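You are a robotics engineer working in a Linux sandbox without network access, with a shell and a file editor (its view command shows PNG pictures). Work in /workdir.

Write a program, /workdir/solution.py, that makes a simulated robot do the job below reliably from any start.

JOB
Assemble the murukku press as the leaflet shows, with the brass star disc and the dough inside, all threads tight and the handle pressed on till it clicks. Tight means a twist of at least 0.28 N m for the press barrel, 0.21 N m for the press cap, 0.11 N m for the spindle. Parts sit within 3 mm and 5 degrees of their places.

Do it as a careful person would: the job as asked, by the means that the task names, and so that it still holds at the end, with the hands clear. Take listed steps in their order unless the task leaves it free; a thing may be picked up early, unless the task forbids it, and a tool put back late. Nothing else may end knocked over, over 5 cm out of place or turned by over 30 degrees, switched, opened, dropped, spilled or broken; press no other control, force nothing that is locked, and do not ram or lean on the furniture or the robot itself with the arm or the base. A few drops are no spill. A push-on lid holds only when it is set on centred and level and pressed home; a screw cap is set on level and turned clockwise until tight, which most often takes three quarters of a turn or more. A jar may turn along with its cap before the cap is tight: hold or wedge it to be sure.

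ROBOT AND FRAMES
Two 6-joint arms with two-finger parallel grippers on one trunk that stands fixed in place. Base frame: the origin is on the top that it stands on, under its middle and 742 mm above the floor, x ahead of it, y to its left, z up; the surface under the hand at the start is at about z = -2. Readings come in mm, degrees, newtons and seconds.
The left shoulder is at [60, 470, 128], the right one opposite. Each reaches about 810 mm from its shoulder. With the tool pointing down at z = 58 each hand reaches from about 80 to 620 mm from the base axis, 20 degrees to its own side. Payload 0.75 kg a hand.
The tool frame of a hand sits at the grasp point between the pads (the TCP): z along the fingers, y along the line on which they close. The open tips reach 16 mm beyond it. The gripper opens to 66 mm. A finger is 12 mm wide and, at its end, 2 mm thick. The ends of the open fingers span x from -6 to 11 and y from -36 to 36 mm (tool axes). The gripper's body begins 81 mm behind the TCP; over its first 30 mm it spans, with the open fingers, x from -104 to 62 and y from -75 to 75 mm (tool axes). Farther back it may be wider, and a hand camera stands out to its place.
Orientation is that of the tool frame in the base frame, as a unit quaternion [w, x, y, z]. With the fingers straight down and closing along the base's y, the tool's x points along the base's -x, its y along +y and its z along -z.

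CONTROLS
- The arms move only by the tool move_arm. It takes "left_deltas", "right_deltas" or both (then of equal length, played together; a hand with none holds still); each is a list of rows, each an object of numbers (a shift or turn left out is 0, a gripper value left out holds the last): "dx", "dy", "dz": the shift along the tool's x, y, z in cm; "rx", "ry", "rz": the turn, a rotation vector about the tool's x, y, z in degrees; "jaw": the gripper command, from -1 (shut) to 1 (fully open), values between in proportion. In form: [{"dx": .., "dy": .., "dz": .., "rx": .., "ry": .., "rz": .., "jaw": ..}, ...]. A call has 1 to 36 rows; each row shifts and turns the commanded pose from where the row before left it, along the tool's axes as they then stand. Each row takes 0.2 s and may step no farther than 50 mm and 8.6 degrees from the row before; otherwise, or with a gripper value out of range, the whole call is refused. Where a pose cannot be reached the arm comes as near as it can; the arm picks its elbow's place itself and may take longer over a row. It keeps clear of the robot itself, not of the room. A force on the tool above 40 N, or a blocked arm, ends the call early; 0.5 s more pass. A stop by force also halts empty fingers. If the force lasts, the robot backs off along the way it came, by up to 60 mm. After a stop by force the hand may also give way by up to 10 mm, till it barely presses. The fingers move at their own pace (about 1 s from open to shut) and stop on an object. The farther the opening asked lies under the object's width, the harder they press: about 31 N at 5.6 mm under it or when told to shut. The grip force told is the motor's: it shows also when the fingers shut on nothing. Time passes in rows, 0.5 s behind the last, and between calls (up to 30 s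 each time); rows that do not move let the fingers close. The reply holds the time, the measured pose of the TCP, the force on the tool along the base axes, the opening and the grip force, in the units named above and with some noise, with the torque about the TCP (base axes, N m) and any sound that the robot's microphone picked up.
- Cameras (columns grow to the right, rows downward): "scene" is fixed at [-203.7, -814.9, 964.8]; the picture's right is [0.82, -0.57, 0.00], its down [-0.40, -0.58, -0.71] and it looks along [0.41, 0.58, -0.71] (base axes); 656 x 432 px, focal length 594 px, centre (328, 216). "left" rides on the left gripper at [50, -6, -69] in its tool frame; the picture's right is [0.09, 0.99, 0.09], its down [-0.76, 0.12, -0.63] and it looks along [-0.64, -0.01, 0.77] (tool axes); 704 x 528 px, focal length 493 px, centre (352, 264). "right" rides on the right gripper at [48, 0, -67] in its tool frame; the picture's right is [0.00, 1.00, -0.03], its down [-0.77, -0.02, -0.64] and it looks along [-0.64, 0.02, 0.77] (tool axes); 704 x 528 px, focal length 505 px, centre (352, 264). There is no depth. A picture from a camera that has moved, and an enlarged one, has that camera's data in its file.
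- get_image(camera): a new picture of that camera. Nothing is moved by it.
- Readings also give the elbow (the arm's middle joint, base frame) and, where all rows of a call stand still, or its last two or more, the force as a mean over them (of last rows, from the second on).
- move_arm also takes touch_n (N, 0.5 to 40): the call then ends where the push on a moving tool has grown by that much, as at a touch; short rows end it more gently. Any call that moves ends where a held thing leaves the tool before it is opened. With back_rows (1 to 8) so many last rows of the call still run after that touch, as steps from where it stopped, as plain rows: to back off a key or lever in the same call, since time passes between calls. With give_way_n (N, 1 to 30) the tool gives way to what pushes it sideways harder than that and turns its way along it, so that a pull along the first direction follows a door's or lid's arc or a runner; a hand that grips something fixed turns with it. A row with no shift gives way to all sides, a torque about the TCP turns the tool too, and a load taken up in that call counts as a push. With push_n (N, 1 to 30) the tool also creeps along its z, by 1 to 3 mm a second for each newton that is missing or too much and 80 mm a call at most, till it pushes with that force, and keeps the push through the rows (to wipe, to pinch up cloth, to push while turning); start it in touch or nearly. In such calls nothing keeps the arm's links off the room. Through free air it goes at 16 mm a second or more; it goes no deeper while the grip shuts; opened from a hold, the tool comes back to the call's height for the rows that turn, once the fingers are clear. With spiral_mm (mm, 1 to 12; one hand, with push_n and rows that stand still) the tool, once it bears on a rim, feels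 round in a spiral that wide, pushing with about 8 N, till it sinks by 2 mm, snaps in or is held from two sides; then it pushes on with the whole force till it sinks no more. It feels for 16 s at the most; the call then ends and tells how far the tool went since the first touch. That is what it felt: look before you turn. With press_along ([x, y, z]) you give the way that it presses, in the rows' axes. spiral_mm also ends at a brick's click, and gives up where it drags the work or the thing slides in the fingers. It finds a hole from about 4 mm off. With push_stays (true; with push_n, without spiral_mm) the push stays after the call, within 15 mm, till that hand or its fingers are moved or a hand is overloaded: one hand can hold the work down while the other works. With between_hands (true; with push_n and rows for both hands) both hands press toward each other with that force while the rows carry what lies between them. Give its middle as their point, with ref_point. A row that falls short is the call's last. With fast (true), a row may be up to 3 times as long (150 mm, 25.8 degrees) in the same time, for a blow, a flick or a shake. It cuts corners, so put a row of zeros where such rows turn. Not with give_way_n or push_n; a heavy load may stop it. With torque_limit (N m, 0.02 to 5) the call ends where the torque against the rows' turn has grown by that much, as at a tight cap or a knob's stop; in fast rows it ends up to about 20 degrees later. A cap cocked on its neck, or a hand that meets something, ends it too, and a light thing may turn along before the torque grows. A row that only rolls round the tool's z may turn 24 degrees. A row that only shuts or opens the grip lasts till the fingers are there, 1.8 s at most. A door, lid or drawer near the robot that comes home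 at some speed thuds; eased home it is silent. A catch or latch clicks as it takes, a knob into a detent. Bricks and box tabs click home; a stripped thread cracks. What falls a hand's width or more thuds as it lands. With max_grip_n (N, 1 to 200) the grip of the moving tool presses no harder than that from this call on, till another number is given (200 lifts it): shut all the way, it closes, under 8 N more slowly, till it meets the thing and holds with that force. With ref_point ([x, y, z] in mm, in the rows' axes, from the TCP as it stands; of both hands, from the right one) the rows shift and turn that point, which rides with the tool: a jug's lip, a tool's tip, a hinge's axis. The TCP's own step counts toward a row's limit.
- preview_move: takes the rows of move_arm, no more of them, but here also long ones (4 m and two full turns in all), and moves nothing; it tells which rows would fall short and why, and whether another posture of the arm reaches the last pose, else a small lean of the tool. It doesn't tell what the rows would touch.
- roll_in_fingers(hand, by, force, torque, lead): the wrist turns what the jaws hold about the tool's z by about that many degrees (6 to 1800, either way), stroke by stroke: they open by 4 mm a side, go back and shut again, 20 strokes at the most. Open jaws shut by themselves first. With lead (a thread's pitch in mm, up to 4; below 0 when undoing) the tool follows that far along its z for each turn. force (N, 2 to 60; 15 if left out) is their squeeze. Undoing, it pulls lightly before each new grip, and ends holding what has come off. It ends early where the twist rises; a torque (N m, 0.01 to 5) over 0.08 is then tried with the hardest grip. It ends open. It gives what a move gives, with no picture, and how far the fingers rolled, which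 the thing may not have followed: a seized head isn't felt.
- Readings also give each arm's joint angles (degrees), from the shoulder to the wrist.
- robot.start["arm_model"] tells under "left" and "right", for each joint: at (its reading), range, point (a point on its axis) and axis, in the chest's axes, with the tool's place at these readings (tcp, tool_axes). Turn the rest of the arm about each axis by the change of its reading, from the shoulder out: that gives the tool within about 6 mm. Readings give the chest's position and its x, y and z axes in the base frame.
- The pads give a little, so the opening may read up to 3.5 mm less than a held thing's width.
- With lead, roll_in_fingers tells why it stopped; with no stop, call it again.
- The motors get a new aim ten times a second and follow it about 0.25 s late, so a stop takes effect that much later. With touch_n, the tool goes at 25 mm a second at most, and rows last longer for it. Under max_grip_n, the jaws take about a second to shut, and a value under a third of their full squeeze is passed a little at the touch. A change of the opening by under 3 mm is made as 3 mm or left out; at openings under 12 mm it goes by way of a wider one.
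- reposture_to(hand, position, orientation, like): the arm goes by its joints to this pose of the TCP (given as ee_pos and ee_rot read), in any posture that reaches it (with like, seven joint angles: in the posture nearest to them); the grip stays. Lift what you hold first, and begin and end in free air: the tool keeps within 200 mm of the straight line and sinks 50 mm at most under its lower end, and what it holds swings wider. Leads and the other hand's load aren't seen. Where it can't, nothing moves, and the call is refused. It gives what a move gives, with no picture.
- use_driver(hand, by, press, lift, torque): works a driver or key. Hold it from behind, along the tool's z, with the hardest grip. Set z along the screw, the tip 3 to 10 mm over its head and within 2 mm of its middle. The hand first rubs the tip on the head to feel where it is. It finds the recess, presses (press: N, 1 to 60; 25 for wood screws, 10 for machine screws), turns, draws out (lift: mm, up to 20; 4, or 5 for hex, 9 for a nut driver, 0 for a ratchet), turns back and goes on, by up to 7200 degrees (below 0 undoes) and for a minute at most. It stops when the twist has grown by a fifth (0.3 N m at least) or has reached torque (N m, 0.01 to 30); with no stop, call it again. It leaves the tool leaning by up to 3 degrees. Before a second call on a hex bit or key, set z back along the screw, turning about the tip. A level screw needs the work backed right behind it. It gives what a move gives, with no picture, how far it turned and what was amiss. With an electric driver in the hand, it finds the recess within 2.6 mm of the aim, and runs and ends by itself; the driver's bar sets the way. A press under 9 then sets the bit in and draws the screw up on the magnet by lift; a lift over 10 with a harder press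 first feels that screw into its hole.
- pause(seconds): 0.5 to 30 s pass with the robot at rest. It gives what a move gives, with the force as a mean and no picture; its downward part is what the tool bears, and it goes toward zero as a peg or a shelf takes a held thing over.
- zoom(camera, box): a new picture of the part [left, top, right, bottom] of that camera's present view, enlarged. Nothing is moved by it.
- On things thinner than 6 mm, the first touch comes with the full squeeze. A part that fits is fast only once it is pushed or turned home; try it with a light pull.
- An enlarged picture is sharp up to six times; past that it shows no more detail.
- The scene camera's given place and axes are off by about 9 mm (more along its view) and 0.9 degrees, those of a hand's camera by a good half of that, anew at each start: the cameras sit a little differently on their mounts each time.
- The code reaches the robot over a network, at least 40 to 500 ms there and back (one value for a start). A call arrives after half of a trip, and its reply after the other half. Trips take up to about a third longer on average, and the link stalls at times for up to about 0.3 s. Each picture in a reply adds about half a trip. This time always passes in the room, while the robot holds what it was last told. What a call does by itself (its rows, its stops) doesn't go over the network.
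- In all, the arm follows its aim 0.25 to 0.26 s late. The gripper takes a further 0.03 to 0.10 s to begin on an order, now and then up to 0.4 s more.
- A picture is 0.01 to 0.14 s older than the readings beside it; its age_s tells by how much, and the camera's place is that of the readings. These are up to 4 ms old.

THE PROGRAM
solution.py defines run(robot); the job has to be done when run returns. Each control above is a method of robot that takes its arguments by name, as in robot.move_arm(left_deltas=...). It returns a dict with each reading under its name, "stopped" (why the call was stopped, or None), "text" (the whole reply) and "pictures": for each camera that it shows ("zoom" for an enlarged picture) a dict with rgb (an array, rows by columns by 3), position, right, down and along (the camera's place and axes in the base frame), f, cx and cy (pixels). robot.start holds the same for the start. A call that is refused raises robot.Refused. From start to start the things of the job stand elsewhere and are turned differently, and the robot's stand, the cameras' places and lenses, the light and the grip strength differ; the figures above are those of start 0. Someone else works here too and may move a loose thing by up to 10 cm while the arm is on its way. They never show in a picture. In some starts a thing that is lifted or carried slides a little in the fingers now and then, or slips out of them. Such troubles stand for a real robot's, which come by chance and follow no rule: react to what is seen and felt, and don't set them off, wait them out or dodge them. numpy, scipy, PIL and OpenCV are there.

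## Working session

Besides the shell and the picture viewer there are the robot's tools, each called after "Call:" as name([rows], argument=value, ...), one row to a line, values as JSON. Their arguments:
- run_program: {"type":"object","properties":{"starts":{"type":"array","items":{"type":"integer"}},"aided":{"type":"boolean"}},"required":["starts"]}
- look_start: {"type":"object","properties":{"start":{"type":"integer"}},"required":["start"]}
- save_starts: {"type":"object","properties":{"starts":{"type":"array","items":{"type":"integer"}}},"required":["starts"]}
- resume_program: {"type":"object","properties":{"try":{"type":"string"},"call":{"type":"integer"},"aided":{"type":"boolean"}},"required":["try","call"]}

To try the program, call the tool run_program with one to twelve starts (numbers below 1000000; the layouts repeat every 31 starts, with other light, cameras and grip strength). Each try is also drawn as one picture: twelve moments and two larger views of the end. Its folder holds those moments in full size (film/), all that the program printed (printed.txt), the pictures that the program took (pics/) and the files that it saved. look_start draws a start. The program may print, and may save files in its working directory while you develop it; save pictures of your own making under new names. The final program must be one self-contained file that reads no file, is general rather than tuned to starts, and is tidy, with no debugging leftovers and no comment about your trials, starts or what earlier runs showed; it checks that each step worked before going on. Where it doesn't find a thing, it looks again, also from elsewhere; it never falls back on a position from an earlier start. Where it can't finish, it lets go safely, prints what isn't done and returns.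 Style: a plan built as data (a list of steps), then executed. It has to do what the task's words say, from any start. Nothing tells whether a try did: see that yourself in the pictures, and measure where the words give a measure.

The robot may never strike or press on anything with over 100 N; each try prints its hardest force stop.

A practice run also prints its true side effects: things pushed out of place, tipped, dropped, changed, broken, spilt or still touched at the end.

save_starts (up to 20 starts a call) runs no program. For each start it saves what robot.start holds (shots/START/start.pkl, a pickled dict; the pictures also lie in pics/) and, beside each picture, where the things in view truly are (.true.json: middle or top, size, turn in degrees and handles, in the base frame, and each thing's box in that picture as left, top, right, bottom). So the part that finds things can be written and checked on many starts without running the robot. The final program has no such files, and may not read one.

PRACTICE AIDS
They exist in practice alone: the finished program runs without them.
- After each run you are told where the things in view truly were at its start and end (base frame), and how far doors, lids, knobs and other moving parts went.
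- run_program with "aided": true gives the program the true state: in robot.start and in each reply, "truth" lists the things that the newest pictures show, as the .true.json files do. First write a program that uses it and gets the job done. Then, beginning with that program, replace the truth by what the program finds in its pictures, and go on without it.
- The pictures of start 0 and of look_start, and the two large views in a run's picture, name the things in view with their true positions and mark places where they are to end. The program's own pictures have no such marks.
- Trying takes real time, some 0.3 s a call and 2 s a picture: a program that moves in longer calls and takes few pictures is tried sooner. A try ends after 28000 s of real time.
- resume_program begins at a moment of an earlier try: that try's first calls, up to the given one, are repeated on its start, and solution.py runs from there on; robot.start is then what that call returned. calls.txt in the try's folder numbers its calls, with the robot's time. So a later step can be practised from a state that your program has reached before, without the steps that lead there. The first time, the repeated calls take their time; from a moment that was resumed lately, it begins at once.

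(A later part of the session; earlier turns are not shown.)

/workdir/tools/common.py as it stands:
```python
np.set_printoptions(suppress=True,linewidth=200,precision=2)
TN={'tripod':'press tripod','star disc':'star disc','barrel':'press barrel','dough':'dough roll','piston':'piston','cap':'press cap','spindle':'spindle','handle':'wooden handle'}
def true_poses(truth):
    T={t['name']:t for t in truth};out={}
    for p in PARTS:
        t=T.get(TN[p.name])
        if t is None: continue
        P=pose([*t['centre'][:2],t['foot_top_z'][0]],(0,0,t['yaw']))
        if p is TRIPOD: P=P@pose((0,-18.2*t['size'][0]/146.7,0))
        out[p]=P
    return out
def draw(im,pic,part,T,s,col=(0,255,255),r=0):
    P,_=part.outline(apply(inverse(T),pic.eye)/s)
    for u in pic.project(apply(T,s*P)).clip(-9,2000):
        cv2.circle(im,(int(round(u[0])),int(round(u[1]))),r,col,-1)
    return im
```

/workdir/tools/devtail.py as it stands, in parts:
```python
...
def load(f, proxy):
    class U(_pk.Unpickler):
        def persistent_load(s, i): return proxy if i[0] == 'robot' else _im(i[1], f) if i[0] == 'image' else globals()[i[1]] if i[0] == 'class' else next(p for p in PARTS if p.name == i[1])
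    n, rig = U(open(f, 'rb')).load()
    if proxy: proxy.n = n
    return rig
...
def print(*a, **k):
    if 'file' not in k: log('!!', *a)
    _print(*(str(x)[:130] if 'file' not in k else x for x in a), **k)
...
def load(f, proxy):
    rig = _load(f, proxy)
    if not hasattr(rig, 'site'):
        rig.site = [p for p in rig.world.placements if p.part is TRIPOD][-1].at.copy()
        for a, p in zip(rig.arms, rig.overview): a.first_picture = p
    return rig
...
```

View /workdir/runs/068_start117/film.png

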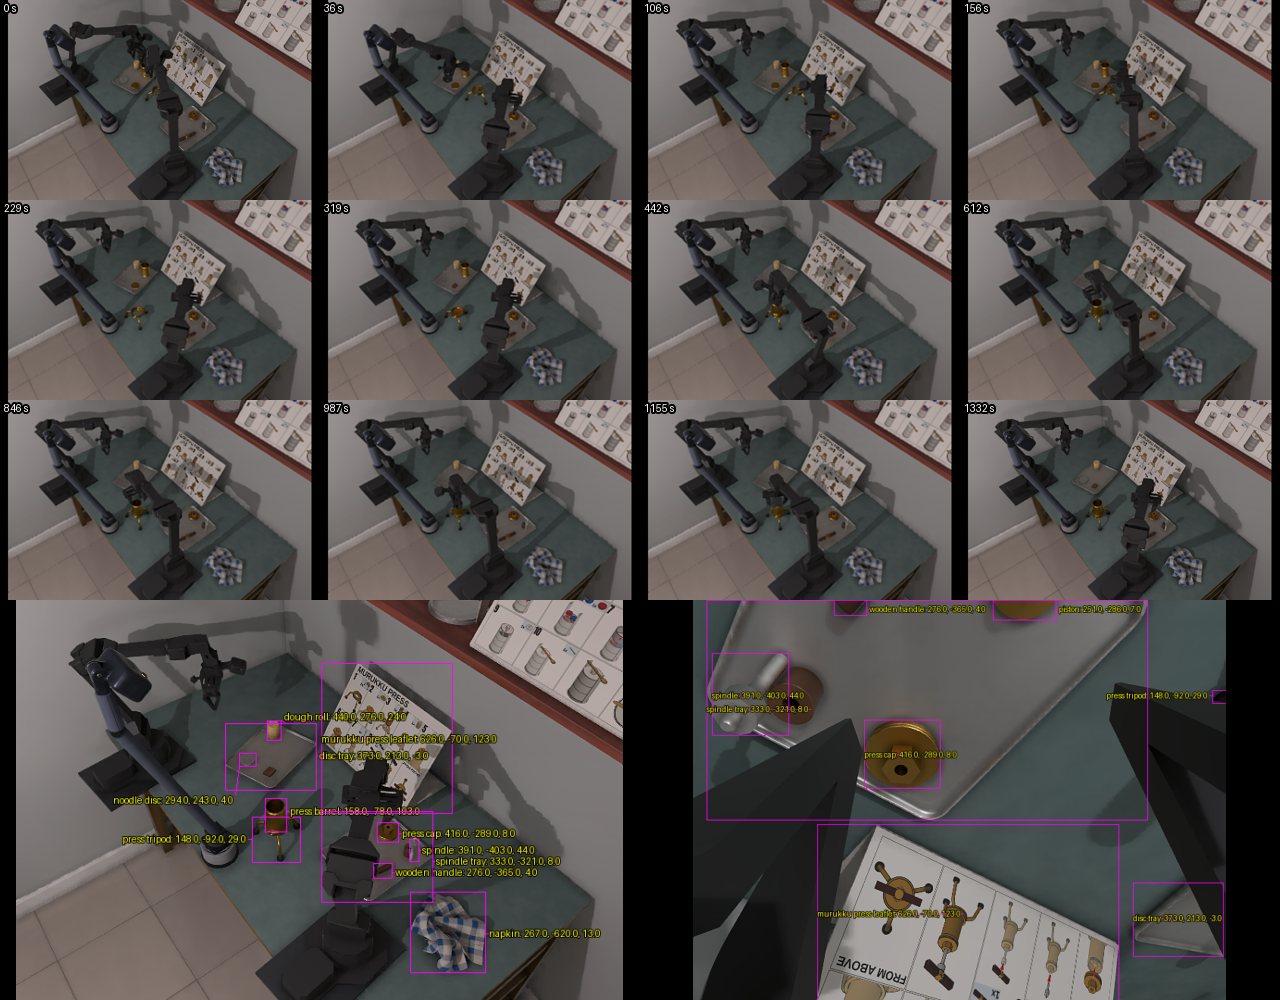

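```bash
cd /workdir && sed -n 195,235p runs/068_start117/calls.txt | cut -c1-220; grep -n -i "heard\|crack" runs/068_start117/log.txt runs/068_start117/calls.txt | head; cat tools/devtail.py
```

```text
195 421.7 s move_arm
196 422.0 s get_image
197 423.7 s move_arm
198 424.9 s move_arm
199 431.2 s move_arm
200 436.0 s move_arm
201 436.3 s get_image
202 441.9 s move_arm
203 442.2 s get_image
204 444.8 s move_arm
205 450.6 s move_arm
206 451.0 s get_image
207 453.8 s move_arm
208 455.1 s move_arm
209 456.3 s move_arm
210 457.6 s move_arm
211 458.8 s move_arm
212 460.1 s move_arm
213 461.4 s move_arm
214 462.6 s move_arm
215 463.8 s move_arm
216 465.1 s pause
217 466.4 s pause
218 467.8 s pause
219 469.2 s pause
220 471.1 s move_arm
221 472.4 s move_arm
222 473.8 s move_arm
223 475.0 s move_arm
224 476.4 s move_arm
225 477.7 s move_arm
226 478.0 s get_image
227 479.4 s move_arm
228 486.5 s move_arm
229 486.8 s get_image
230 492.2 s move_arm
231 492.5 s get_image
232 494.6 s move_arm
233 499.4 s move_arm
234 499.7 s get_image
235 502.4 s move_arm
# ---- development harness
import pickle as _pk, os as _os, sys as _sys, json as _js, time as _tm, traceback as _tb, io as _io
np.set_printoptions(suppress=True, linewidth=200, precision=2)
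_LOG = open('log.txt', 'w')
def log(*a):
    print(*a, file=_LOG); _LOG.flush()
exec(open('/workdir/tools/common.py').read())
class Proxy:
    def __init__(s, robot, n=0):
        s.r, s.n, s.start, s.Refused, s.truth, s.t0 = robot, n, robot.start, robot.Refused, {}, _tm.time()
        s.note(robot.start)
    def note(s, o):
        for t in o.get('truth') or []:
            b = s.truth.get(t['name']); held = [TN[a.load.part.name] for a in (RIG[0].arms if RIG else []) if a.load]
            if b and 'centre' in t and t['name'] not in held and np.abs(np.subtract(t['centre'], b['centre'])).max() > 2.5: log('  MOVED', t['name'], b['centre'], t['centre'], t.get('tilt'))
            s.truth[t['name']] = t
    def __getattr__(s, name):
        def call(**kw):
            s.n += 1
            o = getattr(s.r, name)(**kw); s.note(o)
            h = kw.get('hand') or ('left' if 'left_deltas' in kw else 'right')
            opts = {k: (len(v) if k.endswith('deltas') else v) for k, v in kw.items() if k not in ('position', 'orientation', 'like')}
            if h + '_ee_pos' in o:
                std = ('time', 'left_', 'right_', 'chest', 'left joints allow', 'right joints allow')
                extra = [l for l in o['text'].split('\n') if l and not l.startswith(std)]
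                log(f"   #{s.n} t{o['time']:.0f} {name[:6]} {opts} p{o[h+'_ee_pos']} F{o[h+'_contact_force']} M{o[h+'_ft_torque']} o{o[h+'_opening']} g{o[h+'_grip_force']}", 'STOP:' + str(o['stopped']) if o['stopped'] else '', extra or '')
            else: log(f"   #{s.n} {name} {opts}", o.get('text', '')[:200] if name == 'preview_move' else '')
            return o
        return call
_IMS = {}
def _im(f, near):
    f = f if _os.path.exists(f) and f.startswith('/workdir/runs') else _os.path.join(_os.path.dirname(near), _os.path.basename(f))
    o = cv2.imread(f, -1); _IMS[id(o)] = (f, o); return o
class _P(_pk.Pickler):
    def persistent_id(s, o):
        if isinstance(o, Proxy): return ('robot',)
        if isinstance(o, np.ndarray) and o.dtype == np.uint8 and o.size > 100000:
            if id(o) not in _IMS:
                _IMS[id(o)] = (_os.path.abspath(f'im_{len(_IMS)}.png'), o); cv2.imwrite(_IMS[id(o)][0], o)
            return ('image', _IMS[id(o)][0])
        if isinstance(o, Part) and o in PARTS: return ('part', o.name)
        if isinstance(o, type) and globals().get(o.__name__) is o and o.__module__ == Arm.__module__: return ('class', o.__name__)
def save(rig, name):
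    for p in rig.world.placements:
        for x in p.sightings: x.picture.shed()
    n = rig.left.robot.n
    _P(open(f'ck_{n:04d}_{name}.pkl', 'wb')).dump((n, rig)); log('== checkpoint', name, n, 'real %.0f s' % (_tm.time() - rig.left.robot.t0))
def load(f, proxy):
    class U(_pk.Unpickler):
        def persistent_load(s, i): return proxy if i[0] == 'robot' else _im(i[1], f) if i[0] == 'image' else globals()[i[1]] if i[0] == 'class' else next(p for p in PARTS if p.name == i[1])
    n, rig = U(open(f, 'rb')).load()
    if proxy: proxy.n = n
    return rig
_observe = World.observe
def _obs(self, picture, *a, **k):
    n = list(self.placements); t = _tm.process_time(); S = _observe(self, picture, *a, **k)
    log('  seen', ' '.join(f'{p.name}:{v.quality:.2f}/{v.in_view:.1f}' for p, v in S.items()), '| cost %.1f s %.3f table %.1f' % (self.cost, self.scale, self.table), 'new', [p.part.name for p in self.placements if p not in n], 'slack', picture.slack, '%.1fs' % (_tm.process_time() - t))
    if getattr(picture, 'n', 0) and getattr(RIG[0], 'done', 0):
        if a and a[0] and a[0][0] not in S:
            log('  MISSED', a[0][0].name, picture.n); _MISS.append(1)
            if len(_MISS) < 5: RIG[0].missed = (picture, a[0][0]); save(RIG[0], 'miss'); del RIG[0].missed
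        L = picture.arm.load
        overlay(picture, [(p, self.current[p].pose) for p in self.current if p in S or p in (a[0] if a else ())] + ([(L.part, picture.arm.tool @ L.pose)] if L else []), self.scale, 'obs')
    return S
World.observe = _obs
_look = Arm.look
def _lk(self):
    p = _look(self); p.n = self.robot.n; return p
Arm.look = _lk
_settle = Arm.settle
def _st(self, target, point=FINGERTIP, *a, **k):
    n = self.robot.n; r = _settle(self, target, point, *a, **k)
    log('  settled', self.robot.n - n, 'calls, miss', difference(self.tool @ pose(point), target @ pose(point)), 'sag', self.sag); return r
Arm.settle = _st
def report(rig):
    TP = true_poses(list(rig.left.robot.truth.values()))
    for a in rig.arms: log(a.side, a.errors)
    for p in rig.world.current.values(): log(' ', p.part.name, len(p.sightings), p.at, 'tilt %.1f' % tilt_of(p.pose), difference(p.pose, TP[p.part])[:3] if p.part in TP else '')
def truth(rig, *names):
    for n in names: log('  TRUE', rig.left.robot.truth.get(TN[n]))
def run(robot):
    proxy = Proxy(robot)
    try:
        t0 = robot.start.get('time', 0) or robot.start.get('t', 0)
        if RESUME and 'time' not in robot.start: t0 = robot.pause(seconds=0.5)['time'] - 0.8; _X.append(1)
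        rig = load(RESUME[min(RESUME, key=lambda t: abs(t - t0))], proxy) if RESUME and t0 > 1 else Rig(proxy); RIG.append(rig); proxy.n += len(_X)
        if 'script' in globals(): return script(rig)
        for number, step in list(enumerate(PLAN))[getattr(rig, 'done', 0):STOP]:
            log('=====', number, step[0])
            ok = carry_out(proxy, rig, *step); rig.done = number + 1
            if not ok:
                print('Not done:', step[0]); log('GIVE UP'); give_up(proxy, rig); return
            if number == 0: report(rig)
            if proxy.truth or number == 0: save(rig, f's{number}')
        print('ok', proxy.n, 'calls; real %.0f s' % (_tm.time() - proxy.t0))
    except Exception:
        log(_tb.format_exc()); _print(_tb.format_exc()[-300:])
RIG, _MISS, _X = [], [], []
_print = print
def print(*a, **k):
    if 'file' not in k: log('!!', *a)
    _print(*(str(x)[:130] if 'file' not in k else x for x in a), **k)
_ml = Arm.measure_load
_fp = fit_outline
_FITS = []
def fit_outline(*a, **k):
    f = _fp(*a, **k); _FITS.append(round(f.quality, 2) if f else 0); return f
def _m(self, p):
    _FITS.clear(); b = self.load.pose; r = _ml(self, p); L = self.load
    log('  LOAD', L.part.name, 'foot', L.foot, 'lean', L.pose[:2, 2] / RAD, 'moved', L.foot - b[:3, 3], 'q', _FITS[0], max(_FITS), len(_FITS), 'vs truth', _vs(L.part, self.tool @ L.pose)); return r
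Arm.measure_load = _m
def _vs(part, T):
    TP = true_poses(list(RIG[0].left.robot.truth.values()))
    return (apply(T, part.height / 2 * UP) - apply(TP[part], part.height / 2 * UP), RIG[0].left.robot.truth[TN[part.name]]['tilt']) if part in TP else ''
_ins = Rig.inspect
def _i(self, part, h, axis, *a):
    r = _ins(self, part, h, axis, *a); P = self.world.current[part]
    log('  INSPECT', part.name, 'proud %.2f tilt %.1f' % (r, tilt_of(P.pose)), P.at, 'moved', (P.at - axis)[:2], 'vs truth', _vs(part, P.pose), 'tripod yaw', self.left.robot.truth.get('press tripod', {}).get('yaw')); return r
Rig.inspect = _i
_dip = Arm.dip
def _d(self, point, depth, force):
    p = apply(self.tool, point); _dip(self, point, depth, force); log('  DIP %.1f' % depth, apply(self.tool, point) - p)
Arm.dip = _d
_tw = Arm.twist
_TW = []
def _t(self, seconds=0.0):
    r = _tw(self, seconds); _TW.append(('m%.2f' if seconds else '%.2f') % r); return r
Arm.twist = _t
_tts = turn_to_stop
def turn_to_stop(arm, *a):
    p, r0 = arm.tool[:3, 3], arm.rolled; r = _tts(arm, *a); log('  STROKE', r, '%.0f..%.0f' % (r0, arm.rolled), p, arm.tool[:3, 3] - p, arm.opening, ' '.join(_TW).replace('0.', '.')); _TW.clear(); return r
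def overlay(picture, items, s, name):
    im = cv2.resize(picture.rgb, None, fx=1, fy=1)
    for part, T in items: draw(im, picture, part, T, s, r=1)
    cv2.imwrite(f'ov_{picture.n:04d}_{name}.jpg', im[..., ::-1])
def scene(rig, at, half=90):
    r = rig.left.robot; p = Picture(SCENE0[0] if SCENE0 else r.get_image(camera='scene')['pictures']['scene'])
    if not SCENE0: SCENE0.append(dict(rgb=p.rgb, f=p.f, cx=p.centre[0]+.5, cy=p.centre[1]+.5, position=p.eye, right=p.camera[:3,0], down=p.camera[:3,1], along=p.camera[:3,2]))
    c = p.project(np.array(at, float)); h = half * p.pixels_per_mm(np.array(at, float))
    r.zoom(camera='scene', box=[int(max(0, c[0]-1.5*h)), int(max(0, c[1]-h)), int(min(p.rgb.shape[1], c[0]+1.5*h)), int(min(p.rgb.shape[0], c[1]+h))])
SCENE0 = []
_ls = likeliest_shift
def likeliest_shift(m):
    r = _ls(m)
    if m: log('  LANDED', m[-1], 'next', r[:2])
    return r
_roll = Arm.roll
def _r(self, angle, pace):
    p = self.tool[:3, 3]; _roll(self, angle, pace)
    if self.load and angle: log('  TURNIN', angle, self.tool[:3, 3] - p)
Arm.roll = _r
_note = Proxy.note
_Y = {}
def _n(s, o):
    _note(s, o); T = {t['name']: t for t in o.get('truth') or []}
    for a, b, k in (('press tripod', 'press barrel', 4), ('press barrel', 'press cap', 8), ('press cap', 'spindle', 10)):
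        if a in T and b in T and RIG:
            y = T[b]['yaw'] - T[a]['yaw']
            if getattr(RIG[0], 'done', 0) > k and b in _Y and abs(wrapped(y - _Y[b])) > 1.5: log('  TURNED', b, wrapped(y - _Y[b]), 'at', s.n, 'twists', _TW[-2:])
            elif getattr(RIG[0], 'done', 0) > k and b in _Y: continue
            _Y[b] = y
Proxy.note = _n
_drift = World.track
def _dr(self, picture, part, top):
    _FITS.clear(); r = _drift(self, picture, part, top); L = picture.arm.load
    log('  DRIFT', (r - self.top_of(part))[:2], _FITS, 'offset', apply(picture.arm.tool, L.foot) - r); return r
World.track = _dr
_load = load
def load(f, proxy):
    rig = _load(f, proxy)
    if not hasattr(rig, 'site'):
        rig.site = [p for p in rig.world.placements if p.part is TRIPOD][-1].at.copy()
        for a, p in zip(rig.arms, rig.overview): a.first_picture = p
    return rig
_bf = World.between_fingers
def _b(self, picture, part, guess):
    fit = fit_part(picture, part, guess, self.scale, (3, 3, 1.5, 0.05, 0.05, 5)); r = _bf(self, picture, part, guess)
    log('  BETWEEN', part.name, (fit.pose - guess)[:3, 3] if fit else None, 'q %.2f n %d' % (fit.quality, len(fit.points)) if fit else '', 'in tool', apply(inverse(picture.arm.tool), r + self.scale * GRIPS[part].level * UP))
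    if fit: overlay(picture, [(part, fit.pose)], self.scale, 'btw')
    return r
World.between_fingers = _b
_rel = Rig.release
def _re(self, arm, grip):
    L = arm.load
    def off():
        T = arm.robot.truth
        return (np.subtract(T['dough roll']['centre'], T['press barrel']['centre']), T['dough roll']['tilt']) if 'dough roll' in T else ''
    if L and L.part is DOUGH and BARREL in self.world.mounted:
        log('  DOUGHREL believed', apply(arm.tool, L.middle) - self.world.top_of(BARREL), (arm.tool @ L.pose)[:2, 2] / RAD, 'true', off())
    _rel(self, arm, grip)
_ins2 = Rig.inspect
def _i2(self, part, *a):
    r = _ins2(self, part, *a); T = self.left.robot.truth
    if part is DOUGH and T: log('  DOUGHEND', np.subtract(T['dough roll']['centre'], T['press barrel']['centre']))
    return r
Rig.inspect = _i2
Rig.release = _re
_sp = Rig.slide_press
def _s(self, place):
    if not self.press_stands_at(place): log('  SLIDE', self.world.current[TRIPOD].at, place)
    return _sp(self, place)
Rig.slide_press = _s
```

```bash
cd /workdir && cat src/d_arm.py
```

```text
# ---------------------------------------------------------------------- arms

JOINTS = [0, 1, 3, 4, 5, 6]                                     # the readings that are real joints
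FRICTION_LAG = np.array([0.10, 0.9, 0.45, 0.15, 0.25, 0.15])    # how far each joint trails its aim
JERK = np.array([0.03, 0.08, 0.06, 0.25, 0.3, 0.15])            # how far each joint may miss a small step
STIFFNESS = np.array([0.75, 4.6, 4.0, 1.36, 0.65, 0.24])        # N m per degree
SHOULDER, ELBOW, ROLL = np.eye(6)[[1, 2, 5]]
ROLL_RANGE = 171.0
MOST_LEVEL = 110.0  # the least angle between the fingers and straight up
ELBOW_ROOM = 85.0   # how far the elbow may swing out behind the shoulder, where a wall may be
SPAN = 535.0        # from shoulder to wrist; beyond it the joints' friction reads as a force near the robot's limit
# Expected size of an arm's errors: joint offsets, base shift and tilt, camera shift and turn.
ERROR_SPREAD = np.array([1.5, 0.5, 0.6, 3, 3, 3, 5, 5, 2, 0.25, 0.25, 0.3, 0.2, 0.3, 0.2, 0.2, 0.2])


@dataclass(frozen=True)
class Grip:
    """How a part is held; lengths on the part are at scale 1."""
    level: float                            # height of the fingers' ends on the part
    width: float
    spare: float                            # how much wider the fingers open round it
    headings: tuple = range(0, 360, 15)     # those that suit the part's shape
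    ahead: float = 2.5                      # place of the part's axis along the tool's x
    aside: float = 0.0                      # how far beside its axis the part is taken
    behind: float = 0.0                     # and how far short of it
    lean: float = 0.0                       # how far the fingers point ahead, for more reach
    sink: float = 0.0                       # how much lower the fingers go, unless they touch down
    force: float = 200.0
    give: float = 3.5                       # how much narrower it may read when it is squeezed

    def opening(self, scale):
        return min(FULL_OPENING, scale * self.width + self.spare)

    def fits(self, opening, scale):
        return scale * self.width - self.give < opening < 1.15 * scale * self.width + 1

    def aslant(self, lean):
        """A grip that can hold the part both standing and lying."""
        return replace(self, lean=lean, behind=-lean / 15)

    def tool_poses(self, placed, scale):
        hand = pose(turn=(0, -self.lean, 0)) @ pose((-self.ahead, 0, -FINGERTIP[2]))
        point = scale * np.array([-self.behind, self.aside, self.level])
        return [placed @ spun(heading) @ pointing_down(point, facing) @ hand
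                for heading in self.headings for facing in ((0, 180) if self.aside else (0,))]


@dataclass(eq=False)
class Load:
    """A part in the fingers."""
    part: Part
    grip: Grip
    scale: float
    pose: np.ndarray        # in the tool frame
    doubtful: bool = False  # whether it may sit otherwise than that

    @property
    def foot(self):
        return self.pose[:3, 3]

    @property
    def middle(self):
        return apply(self.pose, self.scale * self.part.height / 2 * UP)

    @property
    def cloud(self):
        return apply(self.pose, self.scale * self.part.cloud)

    def shape(self, opening):
        """What the part looks like between fingers this far apart."""
        if self.part is DOUGH:
            across, squash = self.pose[1, :3], 1 - opening / (self.scale * self.grip.width)
            return replace(DOUGH, warp=np.eye(3) - np.clip(squash, 0, 0.3) * np.outer(across, across))
        return AS_HELD.get(self.part, self.part)

    def tool_for(self, at, heading):
        """The tool pose that holds the part upright at this point."""
        T = inverse(self.pose)
        return pose(at) @ spun(heading - heading_of(T)) @ T


class Arm:
    """One arm: its calibrated kinematics, and moves that make up for its soft joints."""

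    def __init__(self, robot, side):
        self.robot, self.side = robot, side
        model = robot.start["arm_model"][side]
        chest = np.array(robot.start["chest position"], float)
        self.home = np.array(model["at"], float)[JOINTS]
        self.limits = np.array(model["range"], float)[JOINTS]
        self.hinges = np.array(model["point"], float)[JOINTS] + chest
        self.axes = unit(np.array(model["axis"], float)[JOINTS])
        self.home_pose = pose_from_axes(model["tcp"] + chest, model["tool_axes"])
        self.shoulder = self.hinges[1]
        self.wrist = apply(inverse(self.home_pose), self.hinges[4])
        self.handedness = np.sign(self.axes[5] @ self.home_pose[:3, 2])
        self.errors = np.zeros(len(ERROR_SPREAD))
        self.aim = self.home.copy()     # the joint angles last commanded
        self.commanded = self.home_pose
        self.sag = np.zeros(6)          # how far each joint rests beside its aim
        self.lag = FRICTION_LAG.copy()
        self.stuck = np.zeros(6, bool)
        self.drive = np.zeros(6)        # the way that each joint was last driven
        self.load = None
        self.clicked = False
        self.take_readings(robot.start)
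        self.first_picture = Picture(robot.start["pictures"][side])
        self.mount = inverse(self.tool) @ self.first_picture.camera

    # kinematics

    def chain(self, q):
        """Tool pose, hinge axes and hinge points at the joint angles q."""
        T, axes, hinges = np.eye(4), [], []
        for axis, hinge, angle in zip(self.axes, self.hinges, q - self.home):
            axes.append(T[:3, :3] @ axis)
            hinges.append(apply(T, hinge))
            turn = pose(turn=axis * angle)
            turn[:3, 3] = hinge - turn[:3, :3] @ hinge
            T = T @ turn
        return T @ self.home_pose, np.array(axes), np.array(hinges)

    def true_chain(self, q):
        """The same for readings q, corrected by the calibration."""
        foot = self.hinges[0]
        base = pose(foot + self.errors[6:9], (*self.errors[9:11], 0)) @ pose(-foot)
        T, axes, hinges = self.chain(q + self.errors[:6])
        return base @ T, axes @ base[:3, :3].T, apply(base, hinges)

    @property
    def tool(self):
        return self.true_chain(self.q)[0]

    @property
    def rolled(self):
        """How far the wrist stands turned clockwise, seen from above."""
        return self.handedness * self.q[5]

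    @property
    def cloud(self):
        """Points on the hand and its load, in the tool frame."""
        return np.concatenate([hand_cloud(self.opening)] + ([self.load.cloud] if self.load else []))

    @property
    def camera_mount(self):
        return pose(FINGERTIP + self.errors[11:14], self.errors[14:17]) @ pose(-FINGERTIP) @ self.mount

    def camera_at(self, q):
        """The camera's pose, and how it is nudged by each of the arm's errors."""
        tool, axes, hinges = self.true_chain(q)
        camera = tool @ self.camera_mount
        eye, tool_axes = camera[:3, 3], tool[:3, :3].T
        return camera, np.hstack([
            hinge_steps(axes, hinges, eye), slide_steps(np.eye(3)), hinge_steps(np.eye(3)[:2], hinges[0], eye),
            slide_steps(tool_axes), hinge_steps(tool_axes, apply(tool, FINGERTIP), eye)])

    def span(self, T):
        return np.linalg.norm(apply(T, self.wrist) - self.shoulder)

    def elbow_out(self, T):
        """How far the elbow stands behind the shoulder at this tool pose."""
        (upper, fore), span = np.linalg.norm(self.hinges[[1, 4]] - self.hinges[2], axis=1), self.span(T)
        spread = np.arccos(min(1, (upper ** 2 + span ** 2 - fore ** 2) / (2 * upper * span)))
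        return upper * np.sin(spread - np.arccos((apply(T, self.wrist) - self.shoulder)[2] / span))

    def eased(self, target):
        """The target, leaned about the fingertips as far as the arm needs to be neither stretched nor folded."""
        axis = toward(self.outward(target[:3, 3]) + (90 if self.span(target) < SPAN else -90))
        for lean in range(45):
            T = nudged(target @ pose(FINGERTIP), np.r_[0, 0, 0, lean * axis]) @ pose(-FINGERTIP)
            if self.span(T) < SPAN and self.elbow_out(T) < ELBOW_ROOM or tilt_of(T) < min(135, tilt_of(target) - 0.5):
                break
        return T

    def joints_for(self, target, q=None):
        """Readings at which the tool truly is at target; None if it is out of reach."""
        if q is None:
            out = self.outward(target[:3, 3])
            q = np.array([out * self.axes[0][2], 15, 80, 0, 85, self.handedness * wrapped(out - heading_of(target))])
        for _ in range(25):
            T, axes, hinges = self.true_chain(q)
            miss = difference(target, T)
            if abs(miss).max() < 1e-3:
                inside = np.all(q > self.limits[:, 0] + (2, 2, 12, 2, 2, 2)) and np.all(q < self.limits[:, 1] - 1.5)
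                return q if inside else None
            step = np.linalg.lstsq(hinge_steps(axes, hinges, T[:3, 3]), miss, rcond=None)[0]
            q = q + step * min(1, 20 / abs(step).max())
        return None

    def reaches(self, target):
        return self.joints_for(target) is not None

    def reach_with(self, T):
        """How far from the shoulder the origin may lie for this tool pose, which heads along x."""
        ahead, _, height = apply(T, self.wrist)
        return np.sqrt(SPAN ** 2 - (height - self.shoulder[2]) ** 2) - ahead

    def effort(self, T):
        """How awkward a tool pose is, by stretching or folding the arm and by straightening or turning the wrist."""
        q = self.joints_for(T)
        if q is None or abs(q[5]) > ROLL_RANGE - 20 or tilt_of(T) < MOST_LEVEL:
            return np.inf
        elbow = self.elbow_out(T)
        excess = [self.span(T) + 15 - SPAN, elbow, elbow + 15 - ELBOW_ROOM, 20 - q[4], q[4] - 110]
        return np.maximum(0, excess) @ (0.5, 0.1, 1, 2, 5) + abs(q[5] - self.q[5]) / 50 + abs(q[5]) / 40

    def outward(self, point):
        """The heading at which the wrist is unrolled above this point."""
        return bearing(point - self.shoulder)

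    # readings

    def take_readings(self, reply):
        self.reply = reply
        w, x, y, z = self.reading("ee_rot")
        told = pose(self.reading("ee_pos"), Rotation.from_quat([x, y, z, w]).as_rotvec(degrees=True))
        q = self.reading("joint angles")[JOINTS]
        T, axes, hinges = self.chain(q)
        trust = np.array([0.5, 0.5, 0.5, 0.8, 0.8, 0.8])
        rows = np.r_[hinge_steps(axes, hinges, T[:3, 3]) * trust[:, None], np.eye(6)]
        self.q = q + np.linalg.lstsq(rows, np.r_[difference(told, T) * trust, np.zeros(6)], rcond=None)[0]
        self.opening = float(self.reading("opening"))
        self.clicked |= bool(re.search(r"heard:.*(snap|click)", reply["text"]))
        return reply

    def reading(self, name):
        return np.array(self.reply[f"{self.side}_{name}"], float)

    # moves

    def send(self, rows, **options):
        """Play rows; if they are stopped or fall short, the hand's present pose becomes the commanded one."""
        reply = self.take_readings(self.robot.move_arm(**{f"{self.side}_deltas": rows}, **options))
        fell_short = "out of reach" in reply["text"]
        if fell_short:
            with suppress(self.robot.Refused):
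                self.robot.reposture_to(hand=self.side, position=self.reading("ee_pos").tolist(),
                                        orientation=self.reading("ee_rot").tolist(),
                                        like=self.reading("joint angles").tolist())
        if fell_short or reply["stopped"]:
            self.aim, self.commanded, self.drive = self.q.copy(), self.chain(self.q)[0], np.zeros(6)
            raise Stopped(reply["stopped"] or f"the {self.side} hand has fallen short")

    def command(self, aims):
        """Send the joints these aims, one after the other."""
        rows = []
        for aim in aims:
            goal = self.chain(aim)[0]
            step = difference(inverse(self.commanded) @ goal, np.eye(4))
            count = int(max(np.linalg.norm(step[:3]) / 48, np.linalg.norm(step[3:]) / 8.4)) + 1
            for left in range(count, 0, -1):
                rows.append(self.row(difference(inverse(self.commanded) @ goal, np.eye(4)) / left))
        self.aim = aims[-1]
        for first in range(0, len(rows), 36):
            self.send(rows[first:first + 36])

    def row(self, step):
        """A row for this step in the tool's axes, rounded as the robot rounds it."""
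        values = np.round(np.r_[step[:3] / 10, step[3:]], 2)
        self.commanded = self.commanded @ pose(values[:3] * 10, values[3:])
        return dict(zip(("dx", "dy", "dz", "rx", "ry", "rz"), map(float, values)))

    def follow(self, poses, touching=False):
        """Take the tool through the poses, each joint's aim leading it by its friction lag."""
        path = [self.q]
        for T in poses:
            path.append(self.joints_for(T, path[-1]))
            if path[-1] is None:
                raise Failure(f"the {self.side} hand cannot reach {np.round(T[:3, 3])}")
        aims = []
        for last, q in zip(path, path[1:]):
            self.drive = np.clip(self.drive + (q - last) / 0.1, -1, 1)
            count = int(abs(q[2] - last[2]) / np.interp(q[2], (50, 80), (3, 10))) + 1
            aims.extend(np.linspace(last, q, count + 1)[1:] - self.sag + self.drive * self.lag)
        self.command(aims)
        if not touching:
            self.learn(0.8 * np.clip(path[-1] - self.q, -3, 3))

    def learn(self, short):
        """From now on lead the joints by so much more, as long as they keep their direction."""
        lag = np.clip(self.lag + 0.5 * short * self.drive, 0.6 * FRICTION_LAG, 1.6 * FRICTION_LAG)
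        self.sag -= short - (lag - self.lag) * self.drive
        self.lag = lag

    def line_to(self, target, pace):
        """Poses along a straight move, pace mm apart, turned as the joints' own way there turns the tool."""
        start, goal = self.tool[:3, 3], self.joints_for(target)
        if goal is None:
            raise Failure(f"the {self.side} hand cannot reach {np.round(target[:3, 3])}")

        def passing(share):
            T = self.true_chain(self.q + share * (goal - self.q))[0]
            return pose(start + share * (target[:3, 3] - start) - T[:3, 3]) @ T

        rate = 10 * difference(passing(0.55), passing(0.45))
        count = int(max(np.linalg.norm(rate[:3]) / pace, np.linalg.norm(rate[3:]) / 7)) + 1
        shares = np.cumsum(np.r_[0.4, np.ones(count - 1), 0.4, 0.2])
        return [passing(share) for share in shares / shares[-1]]

    def move(self, target, pace=30.0, touching=False):
        self.follow(self.line_to(target, pace), touching)

    def settle(self, target, point=FINGERTIP, within=(0.5, 1.0, 0.8), above=0.0):
        """Bring a point of the tool to its place, within (sideways mm, height mm, degrees).

        With above, it stays that much higher, where the shoulder alone would swing it to its place.
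        """
        care = 1 / np.array([within[0], within[0], within[1], within[2], within[2], 2.0])
        held_up = 0
        for attempt in range(25):
            T, axes, hinges = self.true_chain(self.q)
            rates = hinge_steps(axes, hinges, apply(T, point))
            beside_swing = np.diag(care)
            beside_swing[:2, 2] = -care[:2] * rates[:2, 1] / rates[2, 1]
            miss = beside_swing @ difference(target @ pose(point), T @ pose(point))
            miss[2] += care[2] * above
            if max(np.hypot(*miss[:2]), abs(miss[2]), np.hypot(*miss[3:5])) < max(1, attempt / 10):
                return
            held_up = held_up + 1 if miss[2] < -1 - 1.5 * care[2] else 0
            if held_up > 3 or np.any(abs(self.aim + self.sag - self.q) > 2 * FRICTION_LAG + 3 / STIFFNESS.clip(2)):
                break
            self.jog(self.fewest_joints_step(beside_swing @ rates, miss))
        self.relax()

    def jog(self, step):
        """Move some joints a little; one that turns back first takes up its lag."""
        before, way = self.q, np.sign(step)
        drive = np.where(way, way, self.drive.clip(-0.7, 0.7))
        stride = np.where(self.stuck, way * np.maximum(abs(step) / 2, 0.2 * FRICTION_LAG), 0.8 * step)
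        change = (drive - self.drive) * self.lag + stride
        self.drive = drive
        self.command([self.aim + change / 2, self.aim + change])
        self.stuck = (self.q - before) * way < np.minimum(0.06, abs(step) / 2)
        self.learn(0.7 * (self.aim - self.q + self.sag - drive * self.lag) * abs(way) * ~self.stuck)

    @staticmethod
    def fewest_joints_step(rates, miss):
        """A joint step that cancels miss; joints move in jerks, so it spares those it can."""
        jerk = np.square(rates * JERK).sum(0)
        best = np.inf, None
        for used in product((False, True), repeat=6):
            used = np.array(used)
            step = np.zeros(6)
            step[used] = np.linalg.lstsq(rates[:, used], miss, rcond=None)[0]
            left = np.square(rates @ step - miss).sum()
            if left < max(0.6, 0.2 * miss @ miss):
                best = min(best, (left + jerk[used].sum(), step), key=lambda option: option[0])
        return best[1]

    def dip(self, point, depth, force):
        """Lower a point of the tool by the shoulder alone, the elbow braced against what it meets."""
        lever = flat_distance(apply(self.tool, point), self.shoulder)
        drive = SHOULDER + 0.5 * ELBOW
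        braced = self.aim + (drive - self.drive) * self.lag
        self.drive = drive
        swing = depth / lever / RAD + force * lever / 1000 / STIFFNESS[1]
        self.command([(self.aim + braced) / 2,
                      *(braced + angle * SHOULDER for angle in np.linspace(0, swing, int(abs(swing) / 0.2) + 2))])

    def lift(self, height):
        """Raise the tool by at least this much, by the shoulder alone."""
        goal = self.tool[2, 3] + height
        self.relax()
        for _ in range(6):
            if self.tool[2, 3] < goal:
                self.jog(-0.7 * SHOULDER)

    def pressing(self, force):
        """How far the aims of shoulder and elbow have to lead for the tool to press down with force."""
        T, axes, hinges = self.true_chain(self.q)
        torques = np.cross(axes, (T[:3, 3] - hinges) / 1000) @ (-force * UP)
        return (torques / STIFFNESS + np.sign(torques) * self.lag) * (SHOULDER + ELBOW)

    def relax(self):
        """Stop pressing on anything."""
        self.drive = np.zeros(6)
        self.command([self.q - self.sag] * 2)

    def roll(self, angle, pace):
        """Turn the wrist alone, clockwise as seen from above."""
        if not angle:
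            return
        count = int(abs(angle) / pace) + 1
        rows = [self.row(np.r_[np.zeros(5), angle / count]) for _ in range(count)]
        self.aim = self.aim + self.handedness * count * rows[0]["rz"] * ROLL
        self.drive[5] = self.handedness * np.sign(angle)
        self.send(rows)

    def twist(self, seconds=0.0):
        """The wrist's clockwise torque, friction included, as last read or after a pause."""
        if seconds:
            self.take_readings(self.robot.pause(seconds=seconds))
        return -float(self.reading("ft_torque") @ self.chain(self.q)[0][:3, 2])

    def set_opening(self, opening, force=200.0):
        """Move the fingers, and wait until they are there or squeeze something."""
        jaw = float(np.clip(2 * opening / FULL_OPENING - 1, -1, 1))
        for _ in range(5):
            with suppress(Stopped):
                self.send([{"jaw": jaw}, {"jaw": jaw}], max_grip_n=force)
            squeezing = self.opening > opening and self.reading("grip_force") > min(10, 0.7 * force)
            if squeezing or abs(self.opening - opening) < 3:
                return

    # the camera

    def look(self):
        """A new picture, in which the load is measured and masked out."""
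        picture = self.adopt(Picture(self.robot.get_image(camera=self.side)["pictures"][self.side]), self.q)
        if self.load:
            self.measure_load(picture)
            picture.block(apply(self.tool, self.load.cloud))
        return picture

    def adopt(self, picture, q):
        """Give a picture the camera's pose at the readings q, and mask the fingers out."""
        picture.arm, picture.q, picture.slack = self, q.copy(), np.zeros(6)
        picture.camera, picture.blocked = self.camera_at(q)[0], np.zeros_like(picture.blocked)
        fingers = picture.camera @ inverse(self.mount)
        for side in (1, -1):
            picture.block(apply(fingers, np.r_[finger_section(self.opening, side, 0),
                                               finger_section(self.opening, side, 60)]))
        return picture

    def measure_load(self, picture):
        """Refit the load's pose in the fingers."""
        load, spread = self.load, (2, 0.6, 2, 2, 2, 5)
        shape = load.shape(self.opening)
        camera, picture.camera = picture.camera, self.camera_mount
        fine = 0.7 * picture.pixels_per_mm(apply(load.pose, load.scale * shape.height * UP))
        best = fit_outline(picture, shape.outline, load.pose, load.scale, spread, [fine] * 4)
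        for cant, swing, ahead, down in product((0, 8, -8), (0, 7, -7, 14, -14, 21, -21), (0, 5, -5), (0, 5, -5, 10)):
            slide = pose(FINGERTIP + (ahead, 0, down), (cant, swing, 0)) @ pose(-FINGERTIP)
            fit = fit_part(picture, shape, slide @ load.pose, load.scale, spread)
            to_beat = max(best.quality + 0.03 if best else 0, 0.78 if cant or swing else 0)
            if fit and fit.quality > to_beat:
                best = fit
            if best and best.quality > SURE_FIT:
                break
        picture.camera = camera
        load.doubtful = not best or best.quality < 0.68 - load.part.faint / 2
        if not load.doubtful:
            load.pose = best.pose
```

```bash
cd /workdir && grep -n "#19[0-9] \|#20[0-9] \|#21[0-9] \|#22[0-9] \|#23[0-2] \|MOVED" runs/068_start117/log.txt | sed -n '1,80p' | cut -c1-230 | tail -60; python - <<'E'
import json,glob
for f in sorted(glob.glob('shots/*/pics/*scene*.true.json'))[:2]:
    print(f); 
    for t in json.load(open(f)):
        if 'barrel' in t['name']: print(t)
E
```

```text
132:  MOVED press tripod [361.0, -44.0, 29.0] [322.0, -3.0, 29.0] 0
235:  MOVED star disc [153.0, -70.0, 71.0] [153.0, -71.0, 59.0] 0
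330:   #190 t415 move_a {'left_deltas': 2} p[165.9, -60.0, 146.3] F[2.4, -5.0, -11.1] M[-0.21, 0.09, 0.02] o55.4 g31.0  
331:   #191 t416 move_a {'left_deltas': 2} p[165.5, -59.8, 153.8] F[2.4, -10.1, -7.2] M[0.15, 0.13, -0.01] o55.4 g31.0  
333:   #192 t418 move_a {'left_deltas': 3} p[164.4, -60.1, 152.5] F[-3.7, 24.6, -9.6] M[-0.35, -0.07, -0.03] o55.4 g31.0  
334:   #193 t419 move_a {'left_deltas': 2} p[163.4, -60.1, 150.8] F[-1.9, 16.2, -5.3] M[-0.01, -0.1, 0.04] o55.4 g30.7  
336:   #194 get_image {'camera': 'left'} 
339:   #195 t422 move_a {'left_deltas': 8} p[163.4, -61.0, 144.9] F[-2.8, 14.5, -1.3] M[-0.3, 0.01, -0.03] o55.4 g31.0  
341:   #196 get_image {'camera': 'left'} 
344:   #197 t424 move_a {'left_deltas': 2, 'max_grip_n': 200.0} p[163.3, -61.0, 144.2] F[-2.3, 13.1, -1.3] M[-0.1, -0.07, -0.05] o65.5 g0.1  
345:   #198 t425 move_a {'left_deltas': 2} p[163.4, -61.0, 144.1] F[0.0, 7.2, -7.2] M[-0.32, 0.03, -0.02] o65.5 g0.0  
346:   #199 t431 move_a {'left_deltas': 27} p[270.0, 342.0, 217.4] F[0.5, -0.8, -7.6] M[-0.26, -0.27, -0.02] o65.5 g0.0  
347:   #200 t436 move_a {'right_deltas': 15} p[165.2, -117.3, 232.0] F[-3.8, -11.2, -7.3] M[0.47, -0.08, -0.07] o18.2 g0.1  
348:   #201 get_image {'camera': 'right'} 
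350:   #202 t442 move_a {'right_deltas': 14} p[95.7, -168.2, 263.5] F[1.7, 4.1, -4.2] M[0.43, -0.04, 0.0] o18.2 g0.1  
351:   #203 get_image {'camera': 'right'} 
356:   #204 t445 move_a {'right_deltas': 2, 'max_grip_n': 200.0} p[95.5, -168.6, 263.8] F[1.9, 7.9, 0.3] M[0.23, 0.01, -0.01] o65.8 g0.0  
357:   #205 t451 move_a {'right_deltas': 25} p[150.0, -74.4, 190.7] F[-2.9, -12.6, -6.1] M[0.07, 0.0, -0.07] o65.8 g0.1  
358:   #206 get_image {'camera': 'right'} 
360:  MOVED press barrel [155.0, -72.0, 111.0] [160.0, -70.0, 107.0] 9
361:   #207 t454 move_a {'right_deltas': 9} p[155.0, -72.3, 153.8] F[1.7, 1.6, 6.4] M[-0.5, 0.03, 0.0] o66.0 g1.1  
362:   #208 t455 move_a {'right_deltas': 2} p[151.5, -72.9, 149.1] F[0.4, -2.0, 3.2] M[0.17, -0.21, 0.04] o66.0 g0.6  
363:   #209 t456 move_a {'right_deltas': 2} p[148.9, -73.5, 147.4] F[3.1, 10.8, 2.3] M[-0.04, -0.08, 0.02] o66.0 g0.2  
364:   #210 t458 move_a {'right_deltas': 2} p[148.8, -74.5, 146.7] F[3.5, 13.2, 1.8] M[-0.31, 0.16, 0.01] o65.8 g0.5  
365:   #211 t459 move_a {'right_deltas': 2} p[150.4, -72.1, 150.4] F[-0.4, -0.5, -7.6] M[0.33, 0.04, -0.07] o65.8 g0.0  
366:   #212 t460 move_a {'right_deltas': 2} p[149.9, -75.7, 148.0] F[3.0, 14.6, 0.6] M[-0.15, -0.05, -0.01] o65.8 g0.1  
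367:   #213 t461 move_a {'right_deltas': 2} p[150.4, -74.9, 148.9] F[-0.5, 1.4, -5.7] M[-0.23, -0.01, 0.03] o65.8 g0.1  
369:   #214 t463 move_a {'right_deltas': 2} p[150.3, -74.4, 149.7] F[1.1, 2.2, -3.9] M[-0.31, -0.03, 0.0] o65.8 g0.1  
370:   #215 t464 move_a {'right_deltas': 2} p[151.1, -73.1, 150.9] F[3.9, 9.9, -0.3] M[-0.28, 0.1, 0.04] o65.8 g0.0  
371:   #216 t465 pause {'seconds': 0.5} p[151.1, -73.1, 150.9] F[3.1, 8.8, -0.3] M[-0.21, 0.13, 0.07] o65.8 g0.0  
372:   #217 t466 pause {'seconds': 0.5} p[151.1, -73.1, 150.9] F[2.7, 8.5, -1.4] M[-0.25, 0.13, 0.05] o65.8 g0.1  
373:   #218 t468 pause {'seconds': 0.5} p[151.1, -73.1, 150.9] F[3.0, 8.3, -1.4] M[-0.23, 0.16, 0.03] o65.8 g0.0  
374:   #219 t469 pause {'seconds': 0.5} p[151.1, -73.1, 151.0] F[3.4, 9.4, -1.5] M[-0.23, 0.13, 0.04] o65.8 g0.1  
375:  MOVED press barrel [160.0, -69.0, 107.0] [159.0, -66.0, 107.0] 9
376:   #220 t471 move_a {'right_deltas': 2, 'max_grip_n': 200.0} p[151.6, -72.9, 151.0] F[4.2, 11.8, 1.2] M[-0.57, 0.0, 0.01] o55.1 g32.4  
377:   #221 t472 move_a {'right_deltas': 2} p[149.2, -76.1, 149.2] F[-0.2, 3.0, 14.1] M[0.32, -0.35, -0.03] o55.1 g33.0  
378:  MOVED press barrel [157.0, -68.0, 106.0] [158.0, -71.0, 104.0] 2
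379:   #222 t474 move_a {'right_deltas': 2} p[146.0, -76.5, 147.4] F[-1.6, -0.1, 5.5] M[-0.05, 0.09, 0.15] o55.1 g32.0  
381:   #223 t475 move_a {'right_deltas': 2} p[145.9, -76.5, 147.4] F[1.4, 0.0, 0.5] M[-0.13, -0.02, -0.08] o55.1 g32.3  
382:   #224 t476 move_a {'right_deltas': 2, 'max_grip_n': 200.0} p[145.1, -76.4, 147.6] F[0.0, 4.5, 0.3] M[-0.27, -0.01, 0.06] o66.0 g0.0  
383:   #225 t478 move_a {'right_deltas': 2} p[145.1, -76.4, 147.6] F[1.8, 4.0, -1.1] M[-0.27, -0.03, 0.08] o66.0 g0.2  
384:   #226 get_image {'camera': 'right'} 
386:   #227 t479 move_a {'right_deltas': 2} p[145.1, -76.4, 147.6] F[1.0, 3.7, -0.6] M[-0.29, -0.01, 0.1] o66.0 g0.1  
387:   #228 t486 move_a {'right_deltas': 26} p[140.4, -113.3, 196.1] F[1.0, 1.9, -6.7] M[0.43, -0.03, 0.0] o66.0 g0.0  
388:   #229 get_image {'camera': 'right'} 
390:   #230 t492 move_a {'right_deltas': 12} p[164.5, -90.5, 194.0] F[-5.1, -12.2, -6.7] M[0.42, -0.21, -0.05] o66.0 g0.1  
391:   #231 get_image {'camera': 'right'} 
394:   #232 t495 move_a {'right_deltas': 2, 'max_grip_n': 200.0} p[164.5, -90.5, 194.0] F[-4.8, -12.4, -6.0] M[0.41, -0.2, -0.05] o66.0 g0.1  
shots/0/pics/000_scene.true.jsonTraceback (most recent call last):
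  File "<stdin>", line 5, in <module>
TypeError: string indices must be integers, not 'str'
```

```bash
cd /workdir && cat tools/pic.py; python tools/pic.py 3 0.6 None 068_start117:201,068_start117:203,068_start117:226,068_start117:229,068_start117:231,068_start117:790 || python tools/pic.py 3 0.6 None 068_start117:201,203,226,229,231,790
```

```text
import re,glob,sys,os
sys.path.insert(0,'/workdir/tools')
def pic(run,n):
    d=f'/workdir/runs/{run}/'
    calls=[int(m) for m in re.findall(r'#(\d+) (?:get_image|zoom)',open(d+'log.txt').read())]
    fs=sorted([f for f in glob.glob(d+'pics/*.png')],key=lambda f:int(os.path.basename(f).split('_')[0]))
    return fs[len(fs)-len(calls)+calls.index(n)]
if __name__=='__main__':
    from montage import montage
    from PIL import Image
    import numpy as np
    cols,scale,crop=int(sys.argv[1]),float(sys.argv[2]),eval(sys.argv[3])
    items=[a.split(':') for a in sys.argv[4:]]
    L=[(r,int(n)) for r,ns in items for n in ns.split(',')]
    ims=[np.array(Image.open(pic(r,n)).convert('RGB').crop(crop) if crop else Image.open(pic(r,n)).convert('RGB')) for r,n in L]
    montage(ims,'/workdir/tmp/m.png',cols,scale,[f'{r} #{n}' for r,n in L])Traceback (most recent call last):
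  File "/workdir/tools/pic.py", line 14, in <module>
    L=[(r,int(n)) for r,ns in items for n in ns.split(',')]
                      ^^^^
ValueError: too many values to unpack (expected 2)
```

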